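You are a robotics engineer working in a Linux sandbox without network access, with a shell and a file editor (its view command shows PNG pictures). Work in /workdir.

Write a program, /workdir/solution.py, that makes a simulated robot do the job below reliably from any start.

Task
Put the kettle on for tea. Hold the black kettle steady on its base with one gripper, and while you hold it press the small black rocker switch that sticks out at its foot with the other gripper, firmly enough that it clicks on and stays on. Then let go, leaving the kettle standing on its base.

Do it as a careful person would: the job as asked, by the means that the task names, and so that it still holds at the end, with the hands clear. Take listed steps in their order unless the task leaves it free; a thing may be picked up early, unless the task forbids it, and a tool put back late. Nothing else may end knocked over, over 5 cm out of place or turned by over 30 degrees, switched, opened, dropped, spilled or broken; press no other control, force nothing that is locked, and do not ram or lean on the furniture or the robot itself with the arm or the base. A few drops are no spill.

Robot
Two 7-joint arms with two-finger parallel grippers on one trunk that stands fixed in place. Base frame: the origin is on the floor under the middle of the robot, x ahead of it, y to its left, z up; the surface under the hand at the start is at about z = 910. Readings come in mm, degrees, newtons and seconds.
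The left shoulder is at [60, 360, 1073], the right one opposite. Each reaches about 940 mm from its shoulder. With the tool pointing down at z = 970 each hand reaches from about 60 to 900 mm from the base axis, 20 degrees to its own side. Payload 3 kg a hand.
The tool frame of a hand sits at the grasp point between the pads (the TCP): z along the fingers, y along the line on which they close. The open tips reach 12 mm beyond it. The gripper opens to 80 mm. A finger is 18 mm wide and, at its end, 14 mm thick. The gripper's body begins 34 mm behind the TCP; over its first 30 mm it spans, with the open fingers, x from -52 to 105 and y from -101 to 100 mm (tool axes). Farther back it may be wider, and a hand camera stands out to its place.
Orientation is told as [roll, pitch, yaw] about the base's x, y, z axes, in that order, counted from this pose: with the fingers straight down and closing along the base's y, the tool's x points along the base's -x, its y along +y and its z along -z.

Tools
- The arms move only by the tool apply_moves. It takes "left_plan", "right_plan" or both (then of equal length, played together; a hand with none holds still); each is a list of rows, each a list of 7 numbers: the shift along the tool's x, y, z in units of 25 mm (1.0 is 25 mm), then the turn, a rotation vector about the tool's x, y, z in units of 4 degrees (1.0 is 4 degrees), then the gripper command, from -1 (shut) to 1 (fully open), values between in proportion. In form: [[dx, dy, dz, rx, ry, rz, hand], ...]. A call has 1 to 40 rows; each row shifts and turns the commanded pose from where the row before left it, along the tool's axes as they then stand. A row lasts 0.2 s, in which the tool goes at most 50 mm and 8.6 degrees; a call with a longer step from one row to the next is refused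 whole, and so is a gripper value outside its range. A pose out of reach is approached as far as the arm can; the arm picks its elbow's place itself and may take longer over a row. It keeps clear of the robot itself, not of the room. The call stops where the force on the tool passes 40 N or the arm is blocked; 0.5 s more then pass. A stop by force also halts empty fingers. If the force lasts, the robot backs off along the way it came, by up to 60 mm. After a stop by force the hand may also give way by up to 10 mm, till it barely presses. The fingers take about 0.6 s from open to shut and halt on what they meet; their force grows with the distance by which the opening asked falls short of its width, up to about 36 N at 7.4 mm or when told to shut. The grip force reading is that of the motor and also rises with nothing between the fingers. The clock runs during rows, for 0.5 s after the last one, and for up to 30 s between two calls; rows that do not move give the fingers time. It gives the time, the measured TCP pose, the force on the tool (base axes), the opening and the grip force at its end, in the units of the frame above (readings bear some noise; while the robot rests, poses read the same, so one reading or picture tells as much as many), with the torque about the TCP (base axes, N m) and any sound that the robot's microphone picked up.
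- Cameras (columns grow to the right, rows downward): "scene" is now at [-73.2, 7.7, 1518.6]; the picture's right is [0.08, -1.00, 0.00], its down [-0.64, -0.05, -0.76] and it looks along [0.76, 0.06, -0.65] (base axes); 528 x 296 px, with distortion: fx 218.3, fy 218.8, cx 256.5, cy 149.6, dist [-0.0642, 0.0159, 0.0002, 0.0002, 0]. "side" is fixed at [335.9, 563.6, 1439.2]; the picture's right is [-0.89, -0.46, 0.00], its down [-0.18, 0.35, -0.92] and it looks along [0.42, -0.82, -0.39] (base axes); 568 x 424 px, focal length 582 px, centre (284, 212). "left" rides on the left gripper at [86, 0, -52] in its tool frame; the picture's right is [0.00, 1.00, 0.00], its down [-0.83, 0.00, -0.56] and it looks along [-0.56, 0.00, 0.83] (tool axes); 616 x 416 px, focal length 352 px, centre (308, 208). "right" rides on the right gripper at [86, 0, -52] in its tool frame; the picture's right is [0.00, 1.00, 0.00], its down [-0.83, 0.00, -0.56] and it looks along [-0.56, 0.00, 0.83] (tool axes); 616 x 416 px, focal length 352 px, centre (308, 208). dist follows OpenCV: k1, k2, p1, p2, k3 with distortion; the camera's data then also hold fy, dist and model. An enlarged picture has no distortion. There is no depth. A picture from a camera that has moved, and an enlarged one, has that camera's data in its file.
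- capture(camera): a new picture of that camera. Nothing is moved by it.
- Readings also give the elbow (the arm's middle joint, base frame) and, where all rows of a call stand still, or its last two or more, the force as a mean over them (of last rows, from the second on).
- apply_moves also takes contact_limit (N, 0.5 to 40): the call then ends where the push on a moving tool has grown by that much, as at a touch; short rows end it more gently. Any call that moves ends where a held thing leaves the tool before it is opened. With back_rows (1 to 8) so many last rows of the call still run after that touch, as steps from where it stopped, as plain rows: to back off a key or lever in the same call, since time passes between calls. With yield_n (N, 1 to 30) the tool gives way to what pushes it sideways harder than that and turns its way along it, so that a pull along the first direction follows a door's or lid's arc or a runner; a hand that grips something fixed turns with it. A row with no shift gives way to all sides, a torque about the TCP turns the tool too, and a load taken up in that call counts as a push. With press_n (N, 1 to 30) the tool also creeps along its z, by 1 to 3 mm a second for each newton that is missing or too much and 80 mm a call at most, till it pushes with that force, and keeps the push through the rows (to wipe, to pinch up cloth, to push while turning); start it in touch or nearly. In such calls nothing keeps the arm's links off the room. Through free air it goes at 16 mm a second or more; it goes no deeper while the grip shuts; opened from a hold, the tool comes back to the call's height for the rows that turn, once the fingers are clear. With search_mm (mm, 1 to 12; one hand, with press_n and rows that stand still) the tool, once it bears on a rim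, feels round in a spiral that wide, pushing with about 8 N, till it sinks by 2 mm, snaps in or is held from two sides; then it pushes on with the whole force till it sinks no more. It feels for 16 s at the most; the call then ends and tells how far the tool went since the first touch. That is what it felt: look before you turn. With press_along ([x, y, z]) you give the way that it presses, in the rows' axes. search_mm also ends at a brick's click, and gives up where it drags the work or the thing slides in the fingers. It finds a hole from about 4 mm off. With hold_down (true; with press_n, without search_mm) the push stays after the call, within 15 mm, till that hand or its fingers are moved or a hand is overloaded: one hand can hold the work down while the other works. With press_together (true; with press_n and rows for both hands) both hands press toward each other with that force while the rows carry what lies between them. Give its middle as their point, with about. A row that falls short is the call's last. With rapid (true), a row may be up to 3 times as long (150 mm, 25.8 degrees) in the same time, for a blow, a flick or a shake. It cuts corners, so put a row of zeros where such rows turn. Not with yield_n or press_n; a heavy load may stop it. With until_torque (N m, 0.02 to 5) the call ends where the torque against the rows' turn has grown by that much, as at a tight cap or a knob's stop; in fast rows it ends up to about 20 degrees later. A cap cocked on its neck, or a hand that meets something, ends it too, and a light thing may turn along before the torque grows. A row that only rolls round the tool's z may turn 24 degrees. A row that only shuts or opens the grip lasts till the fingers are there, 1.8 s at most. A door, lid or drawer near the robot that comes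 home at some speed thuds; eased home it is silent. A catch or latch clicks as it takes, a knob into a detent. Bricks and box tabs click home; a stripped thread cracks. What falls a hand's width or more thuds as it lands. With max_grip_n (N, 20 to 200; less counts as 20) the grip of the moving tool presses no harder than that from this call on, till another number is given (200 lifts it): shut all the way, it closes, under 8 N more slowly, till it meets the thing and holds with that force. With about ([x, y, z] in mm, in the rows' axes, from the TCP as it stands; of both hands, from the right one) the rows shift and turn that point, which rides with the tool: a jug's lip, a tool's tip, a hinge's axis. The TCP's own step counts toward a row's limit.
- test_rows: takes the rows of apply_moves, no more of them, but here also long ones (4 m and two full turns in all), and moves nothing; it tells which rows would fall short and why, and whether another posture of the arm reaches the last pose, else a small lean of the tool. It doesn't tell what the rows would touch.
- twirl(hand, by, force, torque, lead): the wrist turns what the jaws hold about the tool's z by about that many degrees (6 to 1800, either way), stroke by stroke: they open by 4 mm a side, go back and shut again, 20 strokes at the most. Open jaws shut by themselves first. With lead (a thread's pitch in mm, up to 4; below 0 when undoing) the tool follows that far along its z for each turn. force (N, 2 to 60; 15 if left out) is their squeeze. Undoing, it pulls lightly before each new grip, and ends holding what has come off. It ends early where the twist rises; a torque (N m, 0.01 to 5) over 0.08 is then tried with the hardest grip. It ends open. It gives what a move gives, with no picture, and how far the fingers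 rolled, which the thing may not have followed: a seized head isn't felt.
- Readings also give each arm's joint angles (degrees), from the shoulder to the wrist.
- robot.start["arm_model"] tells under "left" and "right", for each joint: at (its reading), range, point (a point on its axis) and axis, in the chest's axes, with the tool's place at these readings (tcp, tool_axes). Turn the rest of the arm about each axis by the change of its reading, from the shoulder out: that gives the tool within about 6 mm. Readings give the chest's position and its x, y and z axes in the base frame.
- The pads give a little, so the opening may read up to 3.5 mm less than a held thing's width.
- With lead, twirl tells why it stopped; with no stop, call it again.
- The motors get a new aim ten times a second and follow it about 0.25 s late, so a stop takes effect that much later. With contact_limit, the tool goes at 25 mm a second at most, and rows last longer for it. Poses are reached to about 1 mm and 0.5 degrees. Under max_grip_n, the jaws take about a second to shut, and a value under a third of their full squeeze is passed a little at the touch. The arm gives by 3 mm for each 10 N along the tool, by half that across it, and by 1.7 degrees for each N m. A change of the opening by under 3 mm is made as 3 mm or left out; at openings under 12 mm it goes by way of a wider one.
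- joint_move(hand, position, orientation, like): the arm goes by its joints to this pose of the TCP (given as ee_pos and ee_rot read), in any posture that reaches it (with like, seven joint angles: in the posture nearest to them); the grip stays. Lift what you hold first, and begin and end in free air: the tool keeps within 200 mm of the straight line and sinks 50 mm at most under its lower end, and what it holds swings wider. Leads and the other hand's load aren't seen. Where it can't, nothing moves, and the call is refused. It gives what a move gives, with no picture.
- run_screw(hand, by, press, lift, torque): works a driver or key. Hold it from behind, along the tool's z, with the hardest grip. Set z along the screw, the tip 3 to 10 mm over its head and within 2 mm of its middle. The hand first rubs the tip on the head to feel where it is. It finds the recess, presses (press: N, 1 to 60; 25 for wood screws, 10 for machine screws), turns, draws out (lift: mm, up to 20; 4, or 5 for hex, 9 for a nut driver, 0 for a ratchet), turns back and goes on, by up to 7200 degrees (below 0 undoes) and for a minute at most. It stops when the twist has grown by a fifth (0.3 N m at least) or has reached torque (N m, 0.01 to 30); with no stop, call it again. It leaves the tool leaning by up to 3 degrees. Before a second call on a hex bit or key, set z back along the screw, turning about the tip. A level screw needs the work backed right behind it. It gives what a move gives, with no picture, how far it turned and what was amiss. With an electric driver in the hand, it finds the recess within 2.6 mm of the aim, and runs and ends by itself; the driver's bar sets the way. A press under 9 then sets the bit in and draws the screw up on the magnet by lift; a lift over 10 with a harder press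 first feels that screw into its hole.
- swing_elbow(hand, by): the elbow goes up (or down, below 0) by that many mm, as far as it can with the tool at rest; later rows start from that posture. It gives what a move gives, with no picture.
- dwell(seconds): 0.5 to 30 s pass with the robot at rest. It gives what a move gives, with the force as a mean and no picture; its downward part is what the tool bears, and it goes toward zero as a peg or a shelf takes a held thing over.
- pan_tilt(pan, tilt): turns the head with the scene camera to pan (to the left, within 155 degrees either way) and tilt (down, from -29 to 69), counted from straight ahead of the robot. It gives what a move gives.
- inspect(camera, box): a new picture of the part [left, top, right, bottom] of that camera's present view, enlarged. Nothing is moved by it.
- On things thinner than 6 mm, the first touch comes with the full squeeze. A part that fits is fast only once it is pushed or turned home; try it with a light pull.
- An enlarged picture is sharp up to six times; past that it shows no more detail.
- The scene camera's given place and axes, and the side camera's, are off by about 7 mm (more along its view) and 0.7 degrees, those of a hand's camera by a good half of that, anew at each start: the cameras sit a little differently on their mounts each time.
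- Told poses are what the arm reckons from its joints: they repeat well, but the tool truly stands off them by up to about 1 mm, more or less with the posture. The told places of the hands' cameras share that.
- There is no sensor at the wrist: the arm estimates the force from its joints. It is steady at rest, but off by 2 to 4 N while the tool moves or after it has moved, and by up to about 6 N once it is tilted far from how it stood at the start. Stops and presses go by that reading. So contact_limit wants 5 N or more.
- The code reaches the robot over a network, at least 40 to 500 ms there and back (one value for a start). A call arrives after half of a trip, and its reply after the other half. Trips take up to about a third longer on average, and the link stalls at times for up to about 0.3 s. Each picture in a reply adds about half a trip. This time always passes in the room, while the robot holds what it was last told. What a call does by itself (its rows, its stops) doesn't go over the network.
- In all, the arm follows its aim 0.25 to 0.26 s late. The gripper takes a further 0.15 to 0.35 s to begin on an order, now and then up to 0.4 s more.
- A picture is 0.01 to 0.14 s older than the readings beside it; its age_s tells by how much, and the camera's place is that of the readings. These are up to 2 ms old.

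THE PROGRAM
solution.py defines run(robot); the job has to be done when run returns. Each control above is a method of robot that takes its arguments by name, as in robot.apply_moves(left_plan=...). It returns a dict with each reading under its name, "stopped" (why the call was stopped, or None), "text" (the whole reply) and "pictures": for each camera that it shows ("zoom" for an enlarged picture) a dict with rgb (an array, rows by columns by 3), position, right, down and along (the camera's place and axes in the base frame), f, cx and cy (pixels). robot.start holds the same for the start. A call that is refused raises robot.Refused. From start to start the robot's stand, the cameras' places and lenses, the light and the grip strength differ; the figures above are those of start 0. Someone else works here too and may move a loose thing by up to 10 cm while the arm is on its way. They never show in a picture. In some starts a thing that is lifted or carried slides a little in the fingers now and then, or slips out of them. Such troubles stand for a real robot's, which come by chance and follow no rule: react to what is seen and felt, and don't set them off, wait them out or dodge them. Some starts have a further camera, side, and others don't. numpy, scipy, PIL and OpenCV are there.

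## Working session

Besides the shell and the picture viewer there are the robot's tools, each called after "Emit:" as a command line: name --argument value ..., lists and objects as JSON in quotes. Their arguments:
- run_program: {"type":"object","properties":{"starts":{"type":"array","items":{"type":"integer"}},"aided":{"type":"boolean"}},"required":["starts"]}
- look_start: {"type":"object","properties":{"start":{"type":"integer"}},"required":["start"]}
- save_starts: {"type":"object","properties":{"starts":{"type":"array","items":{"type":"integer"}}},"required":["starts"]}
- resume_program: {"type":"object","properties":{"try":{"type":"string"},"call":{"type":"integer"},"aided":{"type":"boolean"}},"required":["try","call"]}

Start 0 reads:
t: 0.0
left_ee_pos: [553.8, 207.0, 1289.6]
left_ee_rot: [0.1, 0.0, 0.0]
left_wrist_force: [0.0, 0.0, 0.0]
left_torque: [0.0, 0.0, 0.0]
left_grip_width: 80.0
left_grasp_force: 0.0
left_joint angles: [9.8, -6.0, 6.9, 93.2, 0.7, 92.8, 16.7]
left_elbow: [106.0, 341.9, 1396.0]
right_ee_pos: [523.1, -306.3, 1246.0]
right_ee_rot: [0.0, 0.0, 0.0]
right_wrist_force: [0.0, 0.0, 0.0]
right_torque: [0.0, 0.0, 0.0]
right_grip_width: 80.0
right_grasp_force: 0.1
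right_joint angles: [1.3, -16.6, 4.5, 110.8, 1.3, 85.7, 5.5]
right_elbow: [47.9, -354.0, 1399.0]
chest position: [0.1, 0.0, 1073.0]
chest axes: [[1.0, 0.0, 0.0], [0.0, 1.0, 0.0], [0.0, 0.0, 1.0]]
head pan, tilt: [4.9, 40.3]
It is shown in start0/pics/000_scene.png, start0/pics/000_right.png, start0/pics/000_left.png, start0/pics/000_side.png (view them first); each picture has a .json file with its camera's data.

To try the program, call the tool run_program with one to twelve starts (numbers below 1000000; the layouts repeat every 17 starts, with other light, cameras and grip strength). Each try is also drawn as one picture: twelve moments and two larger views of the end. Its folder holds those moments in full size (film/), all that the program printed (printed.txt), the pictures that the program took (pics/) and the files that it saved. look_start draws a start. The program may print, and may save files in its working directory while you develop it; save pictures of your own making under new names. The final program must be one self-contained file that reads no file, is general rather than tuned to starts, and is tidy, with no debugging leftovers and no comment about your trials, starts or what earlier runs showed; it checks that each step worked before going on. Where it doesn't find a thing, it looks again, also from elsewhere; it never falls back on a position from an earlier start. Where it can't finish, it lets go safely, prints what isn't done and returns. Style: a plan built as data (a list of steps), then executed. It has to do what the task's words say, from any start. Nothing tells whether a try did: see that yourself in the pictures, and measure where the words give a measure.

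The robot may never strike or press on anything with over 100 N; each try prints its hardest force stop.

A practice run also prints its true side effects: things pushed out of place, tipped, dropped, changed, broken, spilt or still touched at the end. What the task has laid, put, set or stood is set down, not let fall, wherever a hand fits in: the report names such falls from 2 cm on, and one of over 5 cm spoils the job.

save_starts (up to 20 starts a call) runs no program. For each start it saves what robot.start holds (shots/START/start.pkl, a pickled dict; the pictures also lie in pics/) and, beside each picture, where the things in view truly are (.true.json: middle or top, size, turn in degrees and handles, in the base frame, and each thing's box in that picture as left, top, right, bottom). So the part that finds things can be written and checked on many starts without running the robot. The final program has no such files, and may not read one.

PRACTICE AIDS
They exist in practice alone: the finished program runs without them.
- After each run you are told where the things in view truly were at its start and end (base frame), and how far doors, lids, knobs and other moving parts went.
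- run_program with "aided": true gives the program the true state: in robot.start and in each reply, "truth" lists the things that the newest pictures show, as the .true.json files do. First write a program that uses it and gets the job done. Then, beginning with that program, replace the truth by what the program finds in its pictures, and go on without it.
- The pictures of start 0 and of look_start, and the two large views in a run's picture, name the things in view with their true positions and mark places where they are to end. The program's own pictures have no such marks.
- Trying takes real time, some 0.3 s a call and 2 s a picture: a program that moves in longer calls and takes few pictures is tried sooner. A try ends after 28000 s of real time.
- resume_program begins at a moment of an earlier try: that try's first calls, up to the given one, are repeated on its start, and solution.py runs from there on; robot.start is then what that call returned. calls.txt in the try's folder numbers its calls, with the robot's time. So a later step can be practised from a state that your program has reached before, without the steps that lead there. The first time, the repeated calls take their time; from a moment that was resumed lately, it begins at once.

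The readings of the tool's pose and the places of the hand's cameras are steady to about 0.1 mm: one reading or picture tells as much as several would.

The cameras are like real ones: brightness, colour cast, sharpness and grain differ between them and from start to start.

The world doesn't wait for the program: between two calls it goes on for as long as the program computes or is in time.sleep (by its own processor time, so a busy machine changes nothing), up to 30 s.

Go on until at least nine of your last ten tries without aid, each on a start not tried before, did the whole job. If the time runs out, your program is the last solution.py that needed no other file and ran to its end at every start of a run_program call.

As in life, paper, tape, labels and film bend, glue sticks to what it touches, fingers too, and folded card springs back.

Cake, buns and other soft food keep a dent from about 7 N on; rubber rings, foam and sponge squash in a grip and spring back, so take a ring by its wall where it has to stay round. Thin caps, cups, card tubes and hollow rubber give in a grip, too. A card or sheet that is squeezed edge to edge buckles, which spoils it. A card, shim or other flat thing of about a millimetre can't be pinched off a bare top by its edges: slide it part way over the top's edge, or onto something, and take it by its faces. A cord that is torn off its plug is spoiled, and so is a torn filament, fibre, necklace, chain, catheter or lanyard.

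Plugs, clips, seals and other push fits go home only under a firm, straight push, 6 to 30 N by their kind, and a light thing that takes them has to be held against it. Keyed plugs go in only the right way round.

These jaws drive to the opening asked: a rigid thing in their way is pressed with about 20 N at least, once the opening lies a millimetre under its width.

```bash
cd /workdir; ls -laR . | head -50; cat start0/pics/*.json; nproc; python3 -c "import cv2,scipy,numpy;print(cv2.__version__,scipy.__version__,numpy.__version__)"
```

```text
.:
total 16
drwxr-xr-x  4 agent agent 4096 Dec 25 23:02 .
drwxr-xr-x 22 root  root  4096 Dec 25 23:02 ..
drwxr-xr-x  2 agent agent 4096 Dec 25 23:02 pics
drwxr-xr-x  3 agent agent 4096 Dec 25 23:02 start0

./pics:
total 8
drwxr-xr-x 2 agent agent 4096 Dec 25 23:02 .
drwxr-xr-x 4 agent agent 4096 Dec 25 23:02 ..

./start0:
total 12
drwxr-xr-x 3 agent agent 4096 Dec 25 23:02 .
drwxr-xr-x 4 agent agent 4096 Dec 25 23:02 ..
drwxr-xr-x 2 agent agent 4096 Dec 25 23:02 pics

./start0/pics:
total 1308
drwxr-xr-x 2 agent agent   4096 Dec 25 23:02 .
drwxr-xr-x 3 agent agent   4096 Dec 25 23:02 ..
-rw-r--r-- 1 agent agent    191 Jan  1  1970 000_left.json
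-rw-r--r-- 1 agent agent 360906 Jan  1  1970 000_left.png
-rw-r--r-- 1 agent agent    195 Jan  1  1970 000_right.json
-rw-r--r-- 1 agent agent 405026 Jan  1  1970 000_right.png
-rw-r--r-- 1 agent agent    272 Jan  1  1970 000_scene.json
-rw-r--r-- 1 agent agent 217760 Jan  1  1970 000_scene.png
-rw-r--r-- 1 agent agent    195 Jan  1  1970 000_side.json
-rw-r--r-- 1 agent agent 323383 Jan  1  1970 000_side.png
{"position": [467.5, 206.7, 1341.9], "right": [-0.0012, 1.0, 0.0013], "down": [0.827, 0.0002, 0.5622], "along": [0.5622, 0.0018, -0.827], "f": 351.6, "cx": 308.0, "cy": 208.0, "age_s": 0.035}{"position": [436.8, -306.9, 1297.9], "right": [-0.0015, 1.0, -0.0005], "down": [0.8265, 0.0016, 0.5628], "along": [0.5628, 0.0005, -0.8265], "f": 351.6, "cx": 308.0, "cy": 208.0, "age_s": 0.028}{"position": [-73.2, 7.7, 1518.6], "right": [0.0847, -0.9964, 0.0], "down": [-0.6442, -0.0548, -0.7629], "along": [0.7602, 0.0646, -0.6465], "f": 218.3, "cx": 256.5, "cy": 149.6, "fy": 218.8, "dist": [-0.0642, 0.0159, 0.0002, 0.0002, 0], "model": "radial", "age_s": 0.039}{"position": [335.9, 563.6, 1439.2], "right": [-0.8879, -0.46, 0.0], "down": [-0.1802, 0.3479, -0.9201], "along": [0.4233, -0.8169, -0.3918], "f": 582.5, "cx": 284.0, "cy": 212.0, "age_s": 0.096}2
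4.12.0 1.16.1 2.3.5
```

View /workdir/start0/pics/000_scene.png

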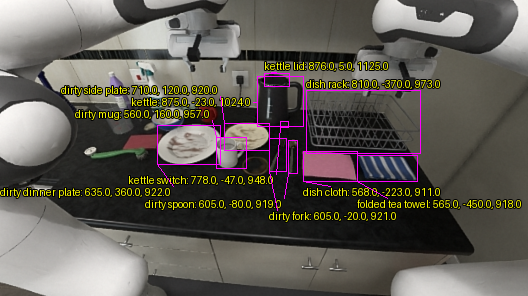

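View /workdir/start0/pics/000_right.png

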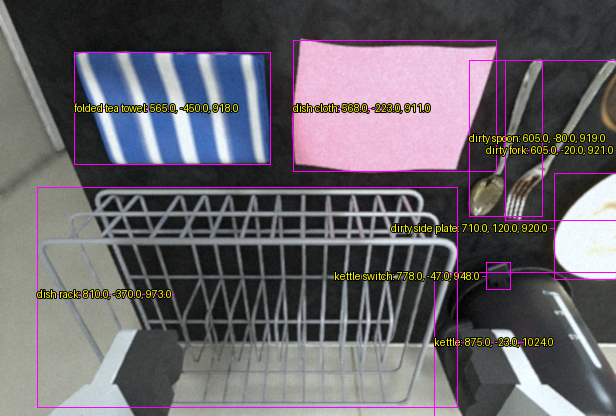

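View /workdir/start0/pics/000_left.png

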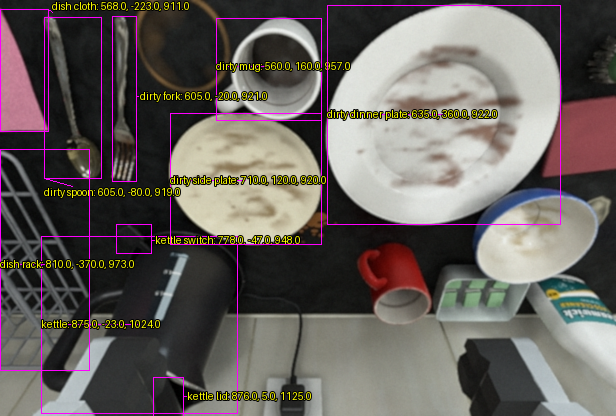

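View /workdir/start0/pics/000_side.png

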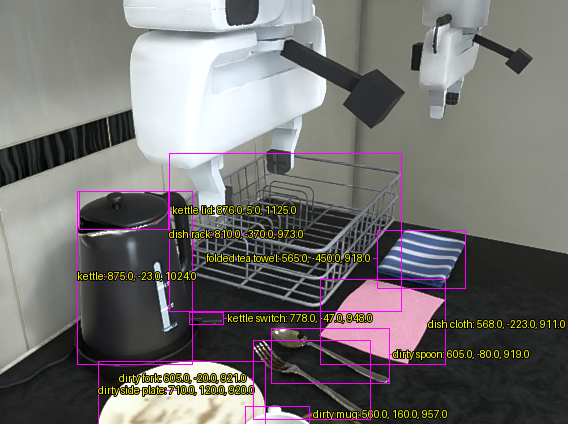

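Emit:
save_starts --starts '[0,1,2,3,4,5,6,7,8,9,10,11,12,13,14,15,16]'

```text
shots/0: start.pkl, pics/000_scene.true.json, pics/000_right.true.json, pics/000_left.true.json, pics/000_side.true.json
shots/1: start.pkl, pics/000_scene.true.json, pics/000_right.true.json, pics/000_left.true.json, pics/000_side.true.json
shots/2: start.pkl, pics/000_scene.true.json, pics/000_right.true.json, pics/000_left.true.json, pics/000_side.true.json
shots/3: start.pkl, pics/000_scene.true.json, pics/000_right.true.json, pics/000_left.true.json, pics/000_side.true.json
shots/4: start.pkl, pics/000_scene.true.json, pics/000_right.true.json, pics/000_left.true.json, pics/000_side.true.json
shots/5: start.pkl, pics/000_scene.true.json, pics/000_right.true.json, pics/000_left.true.json, pics/000_side.true.json
shots/6: start.pkl, pics/000_scene.true.json, pics/000_right.true.json, pics/000_left.true.json, pics/000_side.true.json
shots/7: start.pkl, pics/000_scene.true.json, pics/000_right.true.json, pics/000_left.true.json, pics/000_side.true.json
shots/8: start.pkl, pics/000_scene.true.json, pics/000_right.true.json, pics/000_left.true.json, pics/000_side.true.json
shots/9: start.pkl, pics/000_scene.true.json, pics/000_right.true.json, pics/000_left.true.json, pics/000_side.true.json
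shots/10: start.pkl, pics/000_scene.true.json, pics/000_right.true.json, pics/000_left.true.json, pics/000_side.true.json
shots/11: start.pkl, pics/000_scene.true.json, pics/000_right.true.json, pics/000_left.true.json, pics/000_side.true.json
shots/12: start.pkl, pics/000_scene.true.json, pics/000_right.true.json, pics/000_left.true.json, pics/000_side.true.json
shots/13: start.pkl, pics/000_scene.true.json, pics/000_right.true.json, pics/000_left.true.json, pics/000_side.true.json
shots/14: start.pkl, pics/000_scene.true.json, pics/000_right.true.json, pics/000_left.true.json, pics/000_side.true.json
shots/15: start.pkl, pics/000_scene.true.json, pics/000_right.true.json, pics/000_left.true.json, pics/000_side.true.json
shots/16: start.pkl, pics/000_scene.true.json, pics/000_right.true.json, pics/000_left.true.json, pics/000_side.true.json
```

```bash
cd /workdir; ls shots/0 shots/0/pics; cat shots/0/pics/000_scene.true.json; echo; python3 -c "
import pickle,pprint
d=pickle.load(open('shots/0/start.pkl','rb'))
for k,v in d.items():
    if k=='pictures':
        for c,p in v.items(): print(c,{a:(b if a!='rgb' else b.shape) for a,b in p.items()})
    else: print(k, v)
"
```

```text
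shots/0:
pics
start.pkl

shots/0/pics:
000_left.json
000_left.png
000_left.true.json
000_right.json
000_right.png
000_right.true.json
000_scene.json
000_scene.png
000_scene.true.json
000_side.json
000_side.png
000_side.true.json
{"time_s": 0.0, "things": [{"name": "kettle", "centre": [875.0, -23.0, 1024.0], "size": [219.0, 156.0, 196.0], "yaw": -90.0, "tilt": 0, "foot_top_z": [926.0, 1122.0], "handles": [[875.0, -117.0, 1039.0]], "box": [257, 76, 303, 126]}, {"name": "kettle switch", "centre": [778.0, -47.0, 948.0], "handles": [[774.0, -50.0, 952.0]], "moves": "turns", "axis": [0.5, -0.87, 0.0], "pivot": [812.0, -28.0, 948.0], "now": 0.0, "shut_open": [0.0, 14.0], "box": [280, 121, 288, 127]}, {"name": "dirty mug", "centre": [560.0, 160.0, 957.0], "size": [116.0, 78.0, 95.0], "yaw": -60.0, "tilt": 0, "foot_top_z": [910.0, 1005.0], "handles": [[587.0, 114.0, 965.0]], "box": [216, 137, 246, 168]}, {"name": "dish cloth", "centre": [568.0, -223.0, 911.0], "corners": [[637.0, -127.0, 911.0], [498.0, -120.0, 913.0], [492.0, -316.0, 911.0], [630.0, -324.0, 911.0]], "top_z": 913.0, "own_corners": [[498.0, -120.0, 913.0], [492.0, -316.0, 911.0], [630.0, -324.0, 911.0], [637.0, -127.0, 911.0]], "lies_open": 1.0, "box": [303, 151, 357, 181]}, {"name": "folded tea towel", "centre": [565.0, -450.0, 918.0], "size": [196.0, 126.0, 17.0], "yaw": -90.0, "tilt": 0, "foot_top_z": [909.0, 927.0], "box": [357, 155, 417, 181]}, {"name": "dirty dinner plate", "centre": [635.0, 360.0, 922.0], "size": [270.0, 266.0, 25.0], "yaw": -90.0, "tilt": 0, "foot_top_z": [910.0, 935.0], "box": [157, 125, 220, 164]}, {"name": "dirty side plate", "centre": [710.0, 120.0, 920.0], "size": [200.0, 197.0, 20.0], "yaw": -90.0, "tilt": 0, "foot_top_z": [910.0, 930.0], "box": [224, 123, 269, 150]}, {"name": "dirty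 spoon", "centre": [605.0, -80.0, 919.0], "size": [189.0, 39.0, 18.0], "yaw": -5.0, "tilt": 0, "foot_top_z": [910.0, 928.0], "handles": [[579.0, -78.0, 918.0]], "box": [288, 140, 297, 173]}, {"name": "kettle lid", "centre": [876.0, 5.0, 1125.0], "handles": [[875.0, 21.0, 1148.0]], "moves": "turns", "axis": [1.0, 0.0, 0.0], "pivot": [875.0, -54.0, 1125.0], "now": -0.0, "shut_open": [0.0, 82.0], "box": [264, 73, 289, 86]}, {"name": "dish rack", "centre": [810.0, -370.0, 973.0], "size": [420.0, 320.0, 125.0], "yaw": -90.0, "tilt": 0, "foot_top_z": [910.0, 1035.0], "box": [306, 90, 420, 153]}, {"name": "dirty fork", "centre": [605.0, -20.0, 921.0], "size": [195.0, 25.0, 22.0], "yaw": -15.0, "tilt": 0, "foot_top_z": [910.0, 932.0], "handles": [[579.0, -13.0, 917.0]], "box": [269, 138, 286, 171]}]}
stopped None
text t: 0.0
left_ee_pos: [553.8, 207.0, 1289.6]
left_ee_rot: [0.1, 0.0, 0.0]
left_wrist_force: [0.0, 0.0, 0.0]
left_torque: [0.0, 0.0, 0.0]
left_grip_width: 80.0
left_grasp_force: 0.0
left_joint angles: [9.8, -6.0, 6.9, 93.2, 0.7, 92.8, 16.7]
left_elbow: [106.0, 341.9, 1396.0]
right_ee_pos: [523.1, -306.3, 1246.0]
right_ee_rot: [0.0, 0.0, 0.0]
right_wrist_force: [0.0, 0.0, 0.0]
right_torque: [0.0, 0.0, 0.0]
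right_grip_width: 80.0
right_grasp_force: 0.1
right_joint angles: [1.3, -16.6, 4.5, 110.8, 1.3, 85.7, 5.5]
right_elbow: [47.9, -354.0, 1399.0]
chest position: [0.1, 0.0, 1073.0]
chest axes: [[1.0, 0.0, 0.0], [0.0, 1.0, 0.0], [0.0, 0.0, 1.0]]
head pan, tilt: [4.9, 40.3]
t 0.0
left_ee_pos [553.8, 207.0, 1289.6]
left_ee_rot [0.1, 0.0, 0.0]
left_wrist_force [0.0, 0.0, 0.0]
left_torque [0.0, 0.0, 0.0]
left_grip_width 80.0
left_grasp_force 0.0
left_joint angles [9.8, -6.0, 6.9, 93.2, 0.7, 92.8, 16.7]
left_elbow [106.0, 341.9, 1396.0]
right_ee_pos [523.1, -306.3, 1246.0]
right_ee_rot [0.0, 0.0, 0.0]
right_wrist_force [0.0, 0.0, 0.0]
right_torque [0.0, 0.0, 0.0]
right_grip_width 80.0
right_grasp_force 0.1
right_joint angles [1.3, -16.6, 4.5, 110.8, 1.3, 85.7, 5.5]
right_elbow [47.9, -354.0, 1399.0]
chest position [0.1, 0.0, 1073.0]
chest axes [[1.0, 0.0, 0.0], [0.0, 1.0, 0.0], [0.0, 0.0, 1.0]]
head pan, tilt [4.9, 40.3]
scene {'position': array([ -73.2,    7.7, 1518.6]), 'right': array([ 0.0847, -0.9964,  0.    ]), 'down': array([-0.6442, -0.0548, -0.7629]), 'along': array([ 0.7602,  0.0646, -0.6465]), 'f': 218.3, 'cx': 256.5, 'cy': 149.6, 'fy': 218.8, 'dist': array([-0.0642,  0.0159,  0.0002,  0.0002,  0.    ]), 'model': 'radial', 'age_s': 0.039, 'rgb': (296, 528, 3)}
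right {'position': array([ 436.8, -306.9, 1297.9]), 'right': array([-1.5e-03,  1.0e+00, -5.0e-04]), 'down': array([0.8265, 0.0016, 0.5628]), 'along': array([ 5.628e-01,  5.000e-04, -8.265e-01]), 'f': 351.6, 'cx': 308.0, 'cy': 208.0, 'age_s': 0.028, 'rgb': (416, 616, 3)}
left {'position': array([ 467.5,  206.7, 1341.9]), 'right': array([-0.0012,  1.    ,  0.0013]), 'down': array([8.270e-01, 2.000e-04, 5.622e-01]), 'along': array([ 0.5622,  0.0018, -0.827 ]), 'f': 351.6, 'cx': 308.0, 'cy': 208.0, 'age_s': 0.035, 'rgb': (416, 616, 3)}
side {'position': array([ 335.9,  563.6, 1439.2]), 'right': array([-0.8879, -0.46  ,  0.    ]), 'down': array([-0.1802,  0.3479, -0.9201]), 'along': array([ 0.4233, -0.8169, -0.3918]), 'f': 582.5, 'cx': 284.0, 'cy': 212.0, 'age_s': 0.096, 'rgb': (424, 568, 3)}
arm_model {'left': {'at': [9.77, -5.97, 6.92, 93.16, 0.67, 92.79, 16.73], 'range': [[-164.0, 164.0], [-99.0, 99.0], [-164.0, 164.0], [6.0, 174.0], [-164.0, 164.0], [-33.0, 179.0], [-209.0, 119.0]], 'point': [[60.0, 360.0, 0.0], [60.0, 360.0, 0.0], [27.6, 365.6, 314.3], [106.2, 342.0, 322.8], [469.5, 232.0, 423.7], [469.5, 232.0, 423.7], [553.8, 206.8, 316.6]], 'axis': [[0.0, 0.0, -1.0], [0.1697, 0.9855, 0.0], [0.1024, -0.0176, -0.9946], [0.2865, 0.958, 0.0125], [-0.9568, 0.2868, -0.0481], [0.287, 0.9579, 0.0009], [0.0003, -0.001, 1.0]], 'slides': [False, False, False, False, False, False, False], 'tcp': [553.8, 206.9, 216.6], 'tool_axes': [[-1.0, -0.0008, 0.0003], [-0.0008, 1.0, 0.001], [-0.0003, 0.001, -1.0]]}, 'right': {'at': [1.26, -16.6, 4.55, 110.83, 1.27, 85.71, 5.48], 'range': [[-164.0, 164.0], [-99.0, 99.0], [-164.0, 164.0], [6.0, 174.0], [-164.0, 164.0], [-33.0, 179.0], [-209.0, 119.0]], 'point': [[60.0, -360.0, 0.0], [60.0, -360.0, 0.0], [-30.3, -362.0, 302.8], [48.4, -353.7, 326.3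], [435.5, -314.4, 380.0], [435.5, -314.4, 380.0], [523.1, -306.0, 273.0]], 'axis': [[0.0, 0.0, 1.0], [-0.0219, 0.9998, 0.0], [-0.2856, -0.0063, 0.9583], [-0.0978, 0.9949, -0.0227], [0.9926, 0.0959, -0.0745], [-0.0962, 0.9954, -0.0005], [0.0003, -0.0005, -1.0]], 'slides': [False, False, False, False, False, False, False], 'tcp': [523.1, -306.1, 173.0], 'tool_axes': [[-1.0, -0.0007, -0.0003], [-0.0007, 1.0, -0.0005], [0.0003, -0.0005, -1.0]]}}
```

```bash
cd /workdir; python3 -c "
import json,pickle
for s in range(17):
    d=pickle.load(open(f'shots/{s}/start.pkl','rb'))
    print(s, list(d['pictures']), d['left_ee_pos'], d['right_ee_pos'], d.get('head pan, tilt'), d.get('chest position'))
    t=json.load(open(f'shots/{s}/pics/000_scene.true.json'))
    t=t if isinstance(t,list) else t.get('things',t)
    for o in t:
        if 'kettle' in str(o): print('   ',o)
"
```

```text
0 ['scene', 'right', 'left', 'side'] [553.8, 207.0, 1289.6] [523.1, -306.3, 1246.0] [4.9, 40.3] [0.1, 0.0, 1073.0]
    {'name': 'kettle', 'centre': [875.0, -23.0, 1024.0], 'size': [219.0, 156.0, 196.0], 'yaw': -90.0, 'tilt': 0, 'foot_top_z': [926.0, 1122.0], 'handles': [[875.0, -117.0, 1039.0]], 'box': [257, 76, 303, 126]}
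    {'name': 'kettle switch', 'centre': [778.0, -47.0, 948.0], 'handles': [[774.0, -50.0, 952.0]], 'moves': 'turns', 'axis': [0.5, -0.87, 0.0], 'pivot': [812.0, -28.0, 948.0], 'now': 0.0, 'shut_open': [0.0, 14.0], 'box': [280, 121, 288, 127]}
    {'name': 'kettle lid', 'centre': [876.0, 5.0, 1125.0], 'handles': [[875.0, 21.0, 1148.0]], 'moves': 'turns', 'axis': [1.0, 0.0, 0.0], 'pivot': [875.0, -54.0, 1125.0], 'now': -0.0, 'shut_open': [0.0, 82.0], 'box': [264, 73, 289, 86]}
1 ['scene', 'right', 'left', 'side'] [486.2, 309.9, 1233.3] [553.9, -230.2, 1231.7] [-5.1, 36.8] [0.1, 0.2, 1072.9]
    {'name': 'kettle', 'centre': [925.0, 76.0, 1024.0], 'size': [219.0, 156.0, 196.0], 'yaw': -90.0, 'tilt': 0, 'foot_top_z': [926.0, 1122.0], 'handles': [[925.0, -17.0, 1039.0]], 'box': [187, 83, 241, 136]}
    {'name': 'kettle switch', 'centre': [828.0, 52.0, 948.0], 'handles': [[824.0, 50.0, 952.0]], 'moves': 'turns', 'axis': [0.5, -0.87, 0.0], 'pivot': [862.0, 72.0, 948.0], 'now': 0.0, 'shut_open': [0.0, 14.0], 'box': [217, 130, 227, 136]}
2 ['scene', 'right', 'left', 'side'] [450.1, 181.0, 1269.9] [514.7, -238.0, 1299.2] [-4.6, 38.8] [-0.0, -0.1, 1073.0]
    {'name': 'kettle', 'centre': [875.0, 26.0, 1024.0], 'size': [219.0, 156.0, 196.0], 'yaw': -90.0, 'tilt': 0, 'foot_top_z': [926.0, 1122.0], 'handles': [[875.0, -67.0, 1039.0]], 'box': [204, 86, 254, 134]}
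    {'name': 'kettle switch', 'centre': [778.0, 2.0, 948.0], 'handles': [[774.0, 0.0, 952.0]], 'moves': 'turns', 'axis': [0.5, -0.87, 0.0], 'pivot': [812.0, 22.0, 948.0], 'now': 0.0, 'shut_open': [0.0, 14.0], 'box': [233, 129, 241, 135]}
3 ['scene', 'right', 'left', 'side'] [600.2, 269.4, 1274.5] [527.5, -301.5, 1294.3] [1.7, 29.0] [-0.0, 0.0, 1072.9]
    {'name': 'kettle', 'centre': [875.0, -23.0, 1024.0], 'size': [219.0, 156.0, 196.0], 'yaw': -90.0, 'tilt': 0, 'foot_top_z': [926.0, 1122.0], 'handles': [[875.0, -117.0, 1039.0]], 'box': [240, 124, 293, 180]}
    {'name': 'kettle switch', 'centre': [778.0, -47.0, 948.0], 'handles': [[774.0, -50.0, 952.0]], 'moves': 'turns', 'axis': [0.5, -0.87, 0.0], 'pivot': [812.0, -28.0, 948.0], 'now': 0.0, 'shut_open': [0.0, 14.0], 'box': [268, 174, 278, 182]}
    {'name': 'kettle lid', 'centre': [876.0, 5.0, 1125.0], 'handles': [[875.0, 21.0, 1148.0]], 'moves': 'turns', 'axis': [1.0, 0.0, 0.0], 'pivot': [875.0, -54.0, 1125.0], 'now': -0.0, 'shut_open': [0.0, 82.0], 'box': [248, 120, 277, 134]}
    {'name': 'kettle base plug', 'centre': [988.0, 180.0, 1075.0], 'size': [36.0, 40.0, 43.0], 'yaw': -90.0, 'tilt': 90, 'foot_top_z': [1055.0, 1095.0], 'box': [217, 123, 226, 135]}
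4 ['scene', 'right', 'left', 'side'] [469.1, 218.0, 1290.9] [639.9, -270.9, 1234.4] [19.8, 30.8] [0.0, 0.0, 1072.9]
    {'name': 'kettle', 'centre': [925.0, 76.0, 1024.0], 'size': [219.0, 156.0, 196.0], 'yaw': -90.0, 'tilt': 0, 'foot_top_z': [926.0, 1122.0], 'handles': [[925.0, -17.0, 1039.0]], 'box': [297, 116, 349, 167]}
    {'name': 'kettle switch', 'centre': [828.0, 52.0, 948.0], 'handles': [[824.0, 50.0, 952.0]], 'moves': 'turns', 'axis': [0.5, -0.87, 0.0], 'pivot': [862.0, 72.0, 948.0], 'now': 0.0, 'shut_open': [0.0, 14.0], 'box': [319, 164, 327, 171]}
5 ['scene', 'right', 'left', 'side'] [616.7, 205.1, 1232.6] [511.1, -155.8, 1257.6] [10.6, 39.1] [0.2, -0.2, 1072.9]
    {'name': 'kettle', 'centre': [875.0, 26.0, 1024.0], 'size': [219.0, 156.0, 196.0], 'yaw': -90.0, 'tilt': 0, 'foot_top_z': [926.0, 1122.0], 'handles': [[875.0, -67.0, 1039.0]], 'box': [268, 71, 325, 130]}
    {'name': 'kettle switch', 'centre': [778.0, 2.0, 948.0], 'handles': [[774.0, 0.0, 952.0]], 'moves': 'turns', 'axis': [0.5, -0.87, 0.0], 'pivot': [812.0, 22.0, 948.0], 'now': 0.0, 'shut_open': [0.0, 14.0], 'box': [294, 125, 304, 133]}
    {'name': 'kettle lid', 'centre': [876.0, 54.0, 1125.0], 'handles': [[875.0, 71.0, 1148.0]], 'moves': 'turns', 'axis': [1.0, 0.0, 0.0], 'pivot': [875.0, -4.0, 1125.0], 'now': -0.0, 'shut_open': [0.0, 82.0], 'box': [278, 67, 308, 82]}
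    {'name': 'kettle base plug', 'centre': [988.0, 230.0, 1075.0], 'size': [36.0, 40.0, 43.0], 'yaw': -90.0, 'tilt': 90, 'foot_top_z': [1055.0, 1095.0], 'box': [247, 68, 256, 81]}
    {'name': 'kettle base', 'centre': [875.0, 58.0, 921.0], 'size': [179.0, 179.0, 23.0], 'yaw': -90.0, 'tilt': 0, 'foot_top_z': [910.0, 933.0], 'box': [265, 113, 309, 135]}
6 ['scene', 'right', 'left', 'side'] [581.5, 184.0, 1277.8] [597.0, -315.9, 1291.8] [3.8, 39.6] [0.0, -0.1, 1073.1]
    {'name': 'kettle', 'centre': [875.0, -24.0, 1024.0], 'size': [219.0, 156.0, 196.0], 'yaw': -90.0, 'tilt': 0, 'foot_top_z': [926.0, 1122.0], 'handles': [[875.0, -117.0, 1039.0]], 'box': [253, 68, 304, 122]}
    {'name': 'kettle switch', 'centre': [778.0, -48.0, 948.0], 'handles': [[774.0, -50.0, 952.0]], 'moves': 'turns', 'axis': [0.5, -0.87, 0.0], 'pivot': [812.0, -28.0, 948.0], 'now': 0.0, 'shut_open': [0.0, 14.0], 'box': [279, 117, 288, 124]}
    {'name': 'kettle lid', 'centre': [876.0, 4.0, 1125.0], 'handles': [[875.0, 21.0, 1148.0]], 'moves': 'turns', 'axis': [1.0, 0.0, 0.0], 'pivot': [875.0, -54.0, 1125.0], 'now': -0.0, 'shut_open': [0.0, 82.0], 'box': [262, 64, 288, 78]}
    {'name': 'kettle base plug', 'centre': [988.0, 180.0, 1075.0], 'size': [36.0, 40.0, 43.0], 'yaw': -90.0, 'tilt': 90, 'foot_top_z': [1055.0, 1095.0], 'box': [231, 67, 240, 80]}
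7 ['scene', 'right', 'left', 'side'] [642.6, 265.6, 1227.7] [507.6, -150.0, 1261.5] [19.0, 27.4] [-0.1, 0.2, 1073.1]
    {'name': 'kettle', 'centre': [925.0, 76.0, 1024.0], 'size': [219.0, 156.0, 196.0], 'yaw': -90.0, 'tilt': 0, 'foot_top_z': [926.0, 1122.0], 'handles': [[925.0, -17.0, 1039.0]], 'box': [289, 131, 338, 179]}
    {'name': 'kettle switch', 'centre': [828.0, 52.0, 948.0], 'handles': [[824.0, 50.0, 952.0]], 'moves': 'turns', 'axis': [0.5, -0.87, 0.0], 'pivot': [862.0, 72.0, 948.0], 'now': 0.0, 'shut_open': [0.0, 14.0], 'box': [311, 175, 318, 182]}
    {'name': 'kettle lid', 'centre': [926.0, 104.0, 1125.0], 'handles': [[925.0, 121.0, 1148.0]], 'moves': 'turns', 'axis': [1.0, 0.0, 0.0], 'pivot': [925.0, 46.0, 1125.0], 'now': -0.0, 'shut_open': [0.0, 82.0], 'box': [299, 128, 324, 141]}
    {'name': 'kettle base plug', 'centre': [1038.0, 280.0, 1075.0], 'size': [36.0, 40.0, 43.0], 'yaw': -90.0, 'tilt': 90, 'foot_top_z': [1055.0, 1095.0], 'box': [275, 127, 282, 138]}
    {'name': 'kettle base', 'centre': [925.0, 108.0, 921.0], 'size': [179.0, 179.0, 23.0], 'yaw': -90.0, 'tilt': 0, 'foot_top_z': [910.0, 933.0], 'box': [287, 164, 324, 183]}
8 ['scene', 'right', 'left', 'side'] [465.8, 258.2, 1271.4] [454.9, -168.0, 1234.5] [20.5, 34.7] [0.1, 0.1, 1073.0]
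    {'name': 'kettle', 'centre': [875.0, 26.0, 1024.0], 'size': [219.0, 156.0, 196.0], 'yaw': -90.0, 'tilt': 0, 'foot_top_z': [926.0, 1122.0], 'handles': [[875.0, -67.0, 1039.0]], 'box': [297, 107, 344, 153]}
    {'name': 'kettle switch', 'centre': [778.0, 2.0, 948.0], 'handles': [[774.0, 0.0, 952.0]], 'moves': 'turns', 'axis': [0.5, -0.87, 0.0], 'pivot': [812.0, 22.0, 948.0], 'now': 0.0, 'shut_open': [0.0, 14.0], 'box': [317, 149, 324, 156]}
9 ['scene', 'right', 'left', 'side'] [602.6, 218.5, 1270.4] [460.0, -156.5, 1291.6] [-12.9, 28.9] [0.2, 0.1, 1073.1]
    {'name': 'kettle', 'centre': [875.0, 26.0, 1024.0], 'size': [219.0, 156.0, 196.0], 'yaw': -90.0, 'tilt': 0, 'foot_top_z': [926.0, 1122.0], 'handles': [[875.0, -67.0, 1039.0]], 'box': [162, 128, 223, 185]}
    {'name': 'kettle switch', 'centre': [778.0, 2.0, 948.0], 'handles': [[774.0, 0.0, 952.0]], 'moves': 'turns', 'axis': [0.5, -0.87, 0.0], 'pivot': [812.0, 22.0, 948.0], 'now': 0.0, 'shut_open': [0.0, 14.0], 'box': [199, 177, 209, 185]}
    {'name': 'kettle lid', 'centre': [876.0, 54.0, 1125.0], 'handles': [[875.0, 71.0, 1148.0]], 'moves': 'turns', 'axis': [1.0, 0.0, 0.0], 'pivot': [875.0, -4.0, 1125.0], 'now': -0.0, 'shut_open': [0.0, 82.0], 'box': [172, 124, 201, 138]}
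    {'name': 'kettle base plug', 'centre': [988.0, 230.0, 1075.0], 'size': [36.0, 40.0, 43.0], 'yaw': -90.0, 'tilt': 90, 'foot_top_z': [1055.0, 1095.0], 'box': [139, 130, 149, 143]}
10 ['scene', 'right', 'left', 'side'] [532.4, 285.7, 1311.1] [512.8, -221.7, 1217.6] [16.1, 33.4] [-0.1, 0.1, 1073.1]
    {'name': 'kettle', 'centre': [875.0, 26.0, 1024.0], 'size': [219.0, 156.0, 196.0], 'yaw': -90.0, 'tilt': 0, 'foot_top_z': [926.0, 1122.0], 'handles': [[875.0, -67.0, 1039.0]], 'box': [284, 114, 330, 159]}
    {'name': 'kettle switch', 'centre': [778.0, 2.0, 948.0], 'handles': [[774.0, 0.0, 952.0]], 'moves': 'turns', 'axis': [0.5, -0.87, 0.0], 'pivot': [812.0, 22.0, 948.0], 'now': 0.0, 'shut_open': [0.0, 14.0], 'box': [304, 156, 312, 162]}
11 ['scene', 'right', 'left', 'side'] [479.5, 251.3, 1227.6] [535.1, -210.0, 1302.1] [-16.9, 26.6] [-0.1, -0.1, 1072.9]
    {'name': 'kettle', 'centre': [875.0, 26.0, 1024.0], 'size': [219.0, 156.0, 196.0], 'yaw': -90.0, 'tilt': 0, 'foot_top_z': [926.0, 1122.0], 'handles': [[875.0, -67.0, 1039.0]], 'box': [166, 146, 213, 190]}
    {'name': 'kettle switch', 'centre': [778.0, 2.0, 948.0], 'handles': [[774.0, 0.0, 952.0]], 'moves': 'turns', 'axis': [0.5, -0.87, 0.0], 'pivot': [812.0, 22.0, 948.0], 'now': 0.0, 'shut_open': [0.0, 14.0], 'box': [196, 183, 203, 189]}
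12 ['scene', 'right', 'left', 'side'] [521.6, 203.3, 1294.1] [442.4, -199.8, 1213.9] [14.4, 19.5] [0.0, 0.0, 1073.1]
    {'name': 'kettle', 'centre': [875.0, 26.0, 1024.0], 'size': [219.0, 156.0, 196.0], 'yaw': -90.0, 'tilt': 0, 'foot_top_z': [926.0, 1122.0], 'handles': [[875.0, -67.0, 1039.0]], 'box': [280, 168, 328, 218]}
    {'name': 'kettle switch', 'centre': [778.0, 2.0, 948.0], 'handles': [[774.0, 0.0, 952.0]], 'moves': 'turns', 'axis': [0.5, -0.87, 0.0], 'pivot': [812.0, 22.0, 948.0], 'now': 0.0, 'shut_open': [0.0, 14.0], 'box': [302, 213, 311, 221]}
    {'name': 'kettle lid', 'centre': [876.0, 54.0, 1125.0], 'handles': [[875.0, 71.0, 1148.0]], 'moves': 'turns', 'axis': [1.0, 0.0, 0.0], 'pivot': [875.0, -4.0, 1125.0], 'now': -0.0, 'shut_open': [0.0, 82.0], 'box': [289, 166, 313, 178]}
13 ['scene', 'right', 'left', 'side'] [559.7, 213.4, 1295.9] [540.6, -256.1, 1201.7] [13.9, 24.2] [0.2, -0.1, 1073.0]
    {'name': 'kettle', 'centre': [875.0, 26.0, 1024.0], 'size': [219.0, 156.0, 196.0], 'yaw': -90.0, 'tilt': 0, 'foot_top_z': [926.0, 1122.0], 'handles': [[875.0, -67.0, 1039.0]], 'box': [279, 149, 326, 197]}
    {'name': 'kettle switch', 'centre': [778.0, 2.0, 948.0], 'handles': [[774.0, 0.0, 952.0]], 'moves': 'turns', 'axis': [0.5, -0.87, 0.0], 'pivot': [812.0, 22.0, 948.0], 'now': 0.0, 'shut_open': [0.0, 14.0], 'box': [301, 192, 309, 200]}
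    {'name': 'kettle lid', 'centre': [876.0, 54.0, 1125.0], 'handles': [[875.0, 71.0, 1148.0]], 'moves': 'turns', 'axis': [1.0, 0.0, 0.0], 'pivot': [875.0, -4.0, 1125.0], 'now': -0.0, 'shut_open': [0.0, 82.0], 'box': [288, 145, 311, 158]}
14 ['scene', 'right', 'left', 'side'] [479.6, 228.1, 1288.3] [512.2, -249.8, 1296.2] [3.4, 24.7] [-0.1, -0.1, 1073.1]
    {'name': 'kettle', 'centre': [875.0, 26.0, 1024.0], 'size': [219.0, 156.0, 196.0], 'yaw': -90.0, 'tilt': 0, 'foot_top_z': [926.0, 1122.0], 'handles': [[875.0, -67.0, 1039.0]], 'box': [240, 144, 289, 196]}
    {'name': 'kettle switch', 'centre': [778.0, 2.0, 948.0], 'handles': [[774.0, 0.0, 952.0]], 'moves': 'turns', 'axis': [0.5, -0.87, 0.0], 'pivot': [812.0, 22.0, 948.0], 'now': 0.0, 'shut_open': [0.0, 14.0], 'box': [265, 190, 274, 198]}
15 ['scene', 'right', 'left', 'side'] [615.9, 206.9, 1282.4] [549.6, -243.6, 1250.7] [-10.8, 35.6] [-0.0, 0.1, 1072.8]
    {'name': 'kettle', 'centre': [875.0, 26.0, 1024.0], 'size': [219.0, 156.0, 196.0], 'yaw': -90.0, 'tilt': 0, 'foot_top_z': [926.0, 1122.0], 'handles': [[875.0, -67.0, 1039.0]], 'box': [188, 106, 234, 150]}
    {'name': 'kettle switch', 'centre': [778.0, 2.0, 948.0], 'handles': [[774.0, 0.0, 952.0]], 'moves': 'turns', 'axis': [0.5, -0.87, 0.0], 'pivot': [812.0, 22.0, 948.0], 'now': 0.0, 'shut_open': [0.0, 14.0], 'box': [216, 144, 224, 150]}
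    {'name': 'kettle lid', 'centre': [876.0, 54.0, 1125.0], 'handles': [[875.0, 71.0, 1148.0]], 'moves': 'turns', 'axis': [1.0, 0.0, 0.0], 'pivot': [875.0, -4.0, 1125.0], 'now': -0.0, 'shut_open': [0.0, 82.0], 'box': [196, 103, 218, 113]}
    {'name': 'kettle base plug', 'centre': [988.0, 230.0, 1075.0], 'size': [36.0, 40.0, 43.0], 'yaw': -90.0, 'tilt': 90, 'foot_top_z': [1055.0, 1095.0], 'box': [170, 107, 178, 118]}
16 ['scene', 'right', 'left', 'side'] [520.5, 227.5, 1252.4] [495.2, -231.8, 1222.0] [4.0, 19.9] [-0.0, 0.0, 1072.9]
    {'name': 'kettle', 'centre': [875.0, 26.0, 1024.0], 'size': [219.0, 156.0, 196.0], 'yaw': -90.0, 'tilt': 0, 'foot_top_z': [926.0, 1122.0], 'handles': [[875.0, -67.0, 1039.0]], 'box': [238, 168, 289, 224]}
    {'name': 'kettle switch', 'centre': [778.0, 2.0, 948.0], 'handles': [[774.0, 0.0, 952.0]], 'moves': 'turns', 'axis': [0.5, -0.87, 0.0], 'pivot': [812.0, 22.0, 948.0], 'now': 0.0, 'shut_open': [0.0, 14.0], 'box': [264, 218, 274, 227]}
    {'name': 'kettle lid', 'centre': [876.0, 54.0, 1125.0], 'handles': [[875.0, 71.0, 1148.0]], 'moves': 'turns', 'axis': [1.0, 0.0, 0.0], 'pivot': [875.0, -4.0, 1125.0], 'now': -0.0, 'shut_open': [0.0, 82.0], 'box': [246, 165, 273, 179]}
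```

```bash
cd /workdir; mkdir -p view; python3 -c "
from PIL import Image,ImageDraw
for cam,n,sz in (('scene',3,(528,296)),('side',4,(426,318))):
    rows=(17+n-1)//n
    M=Image.new('RGB',(n*sz[0],rows*sz[1]))
    for s in range(17):
        im=Image.open(f'shots/{s}/pics/000_{cam}.png').resize(sz)
        ImageDraw.Draw(im).text((4,4),str(s),fill=(255,255,0))
        M.paste(im,((s%n)*sz[0],(s//n)*sz[1]))
    M.save(f'view/all_{cam}.png')
"
```

```text
(no output)
```

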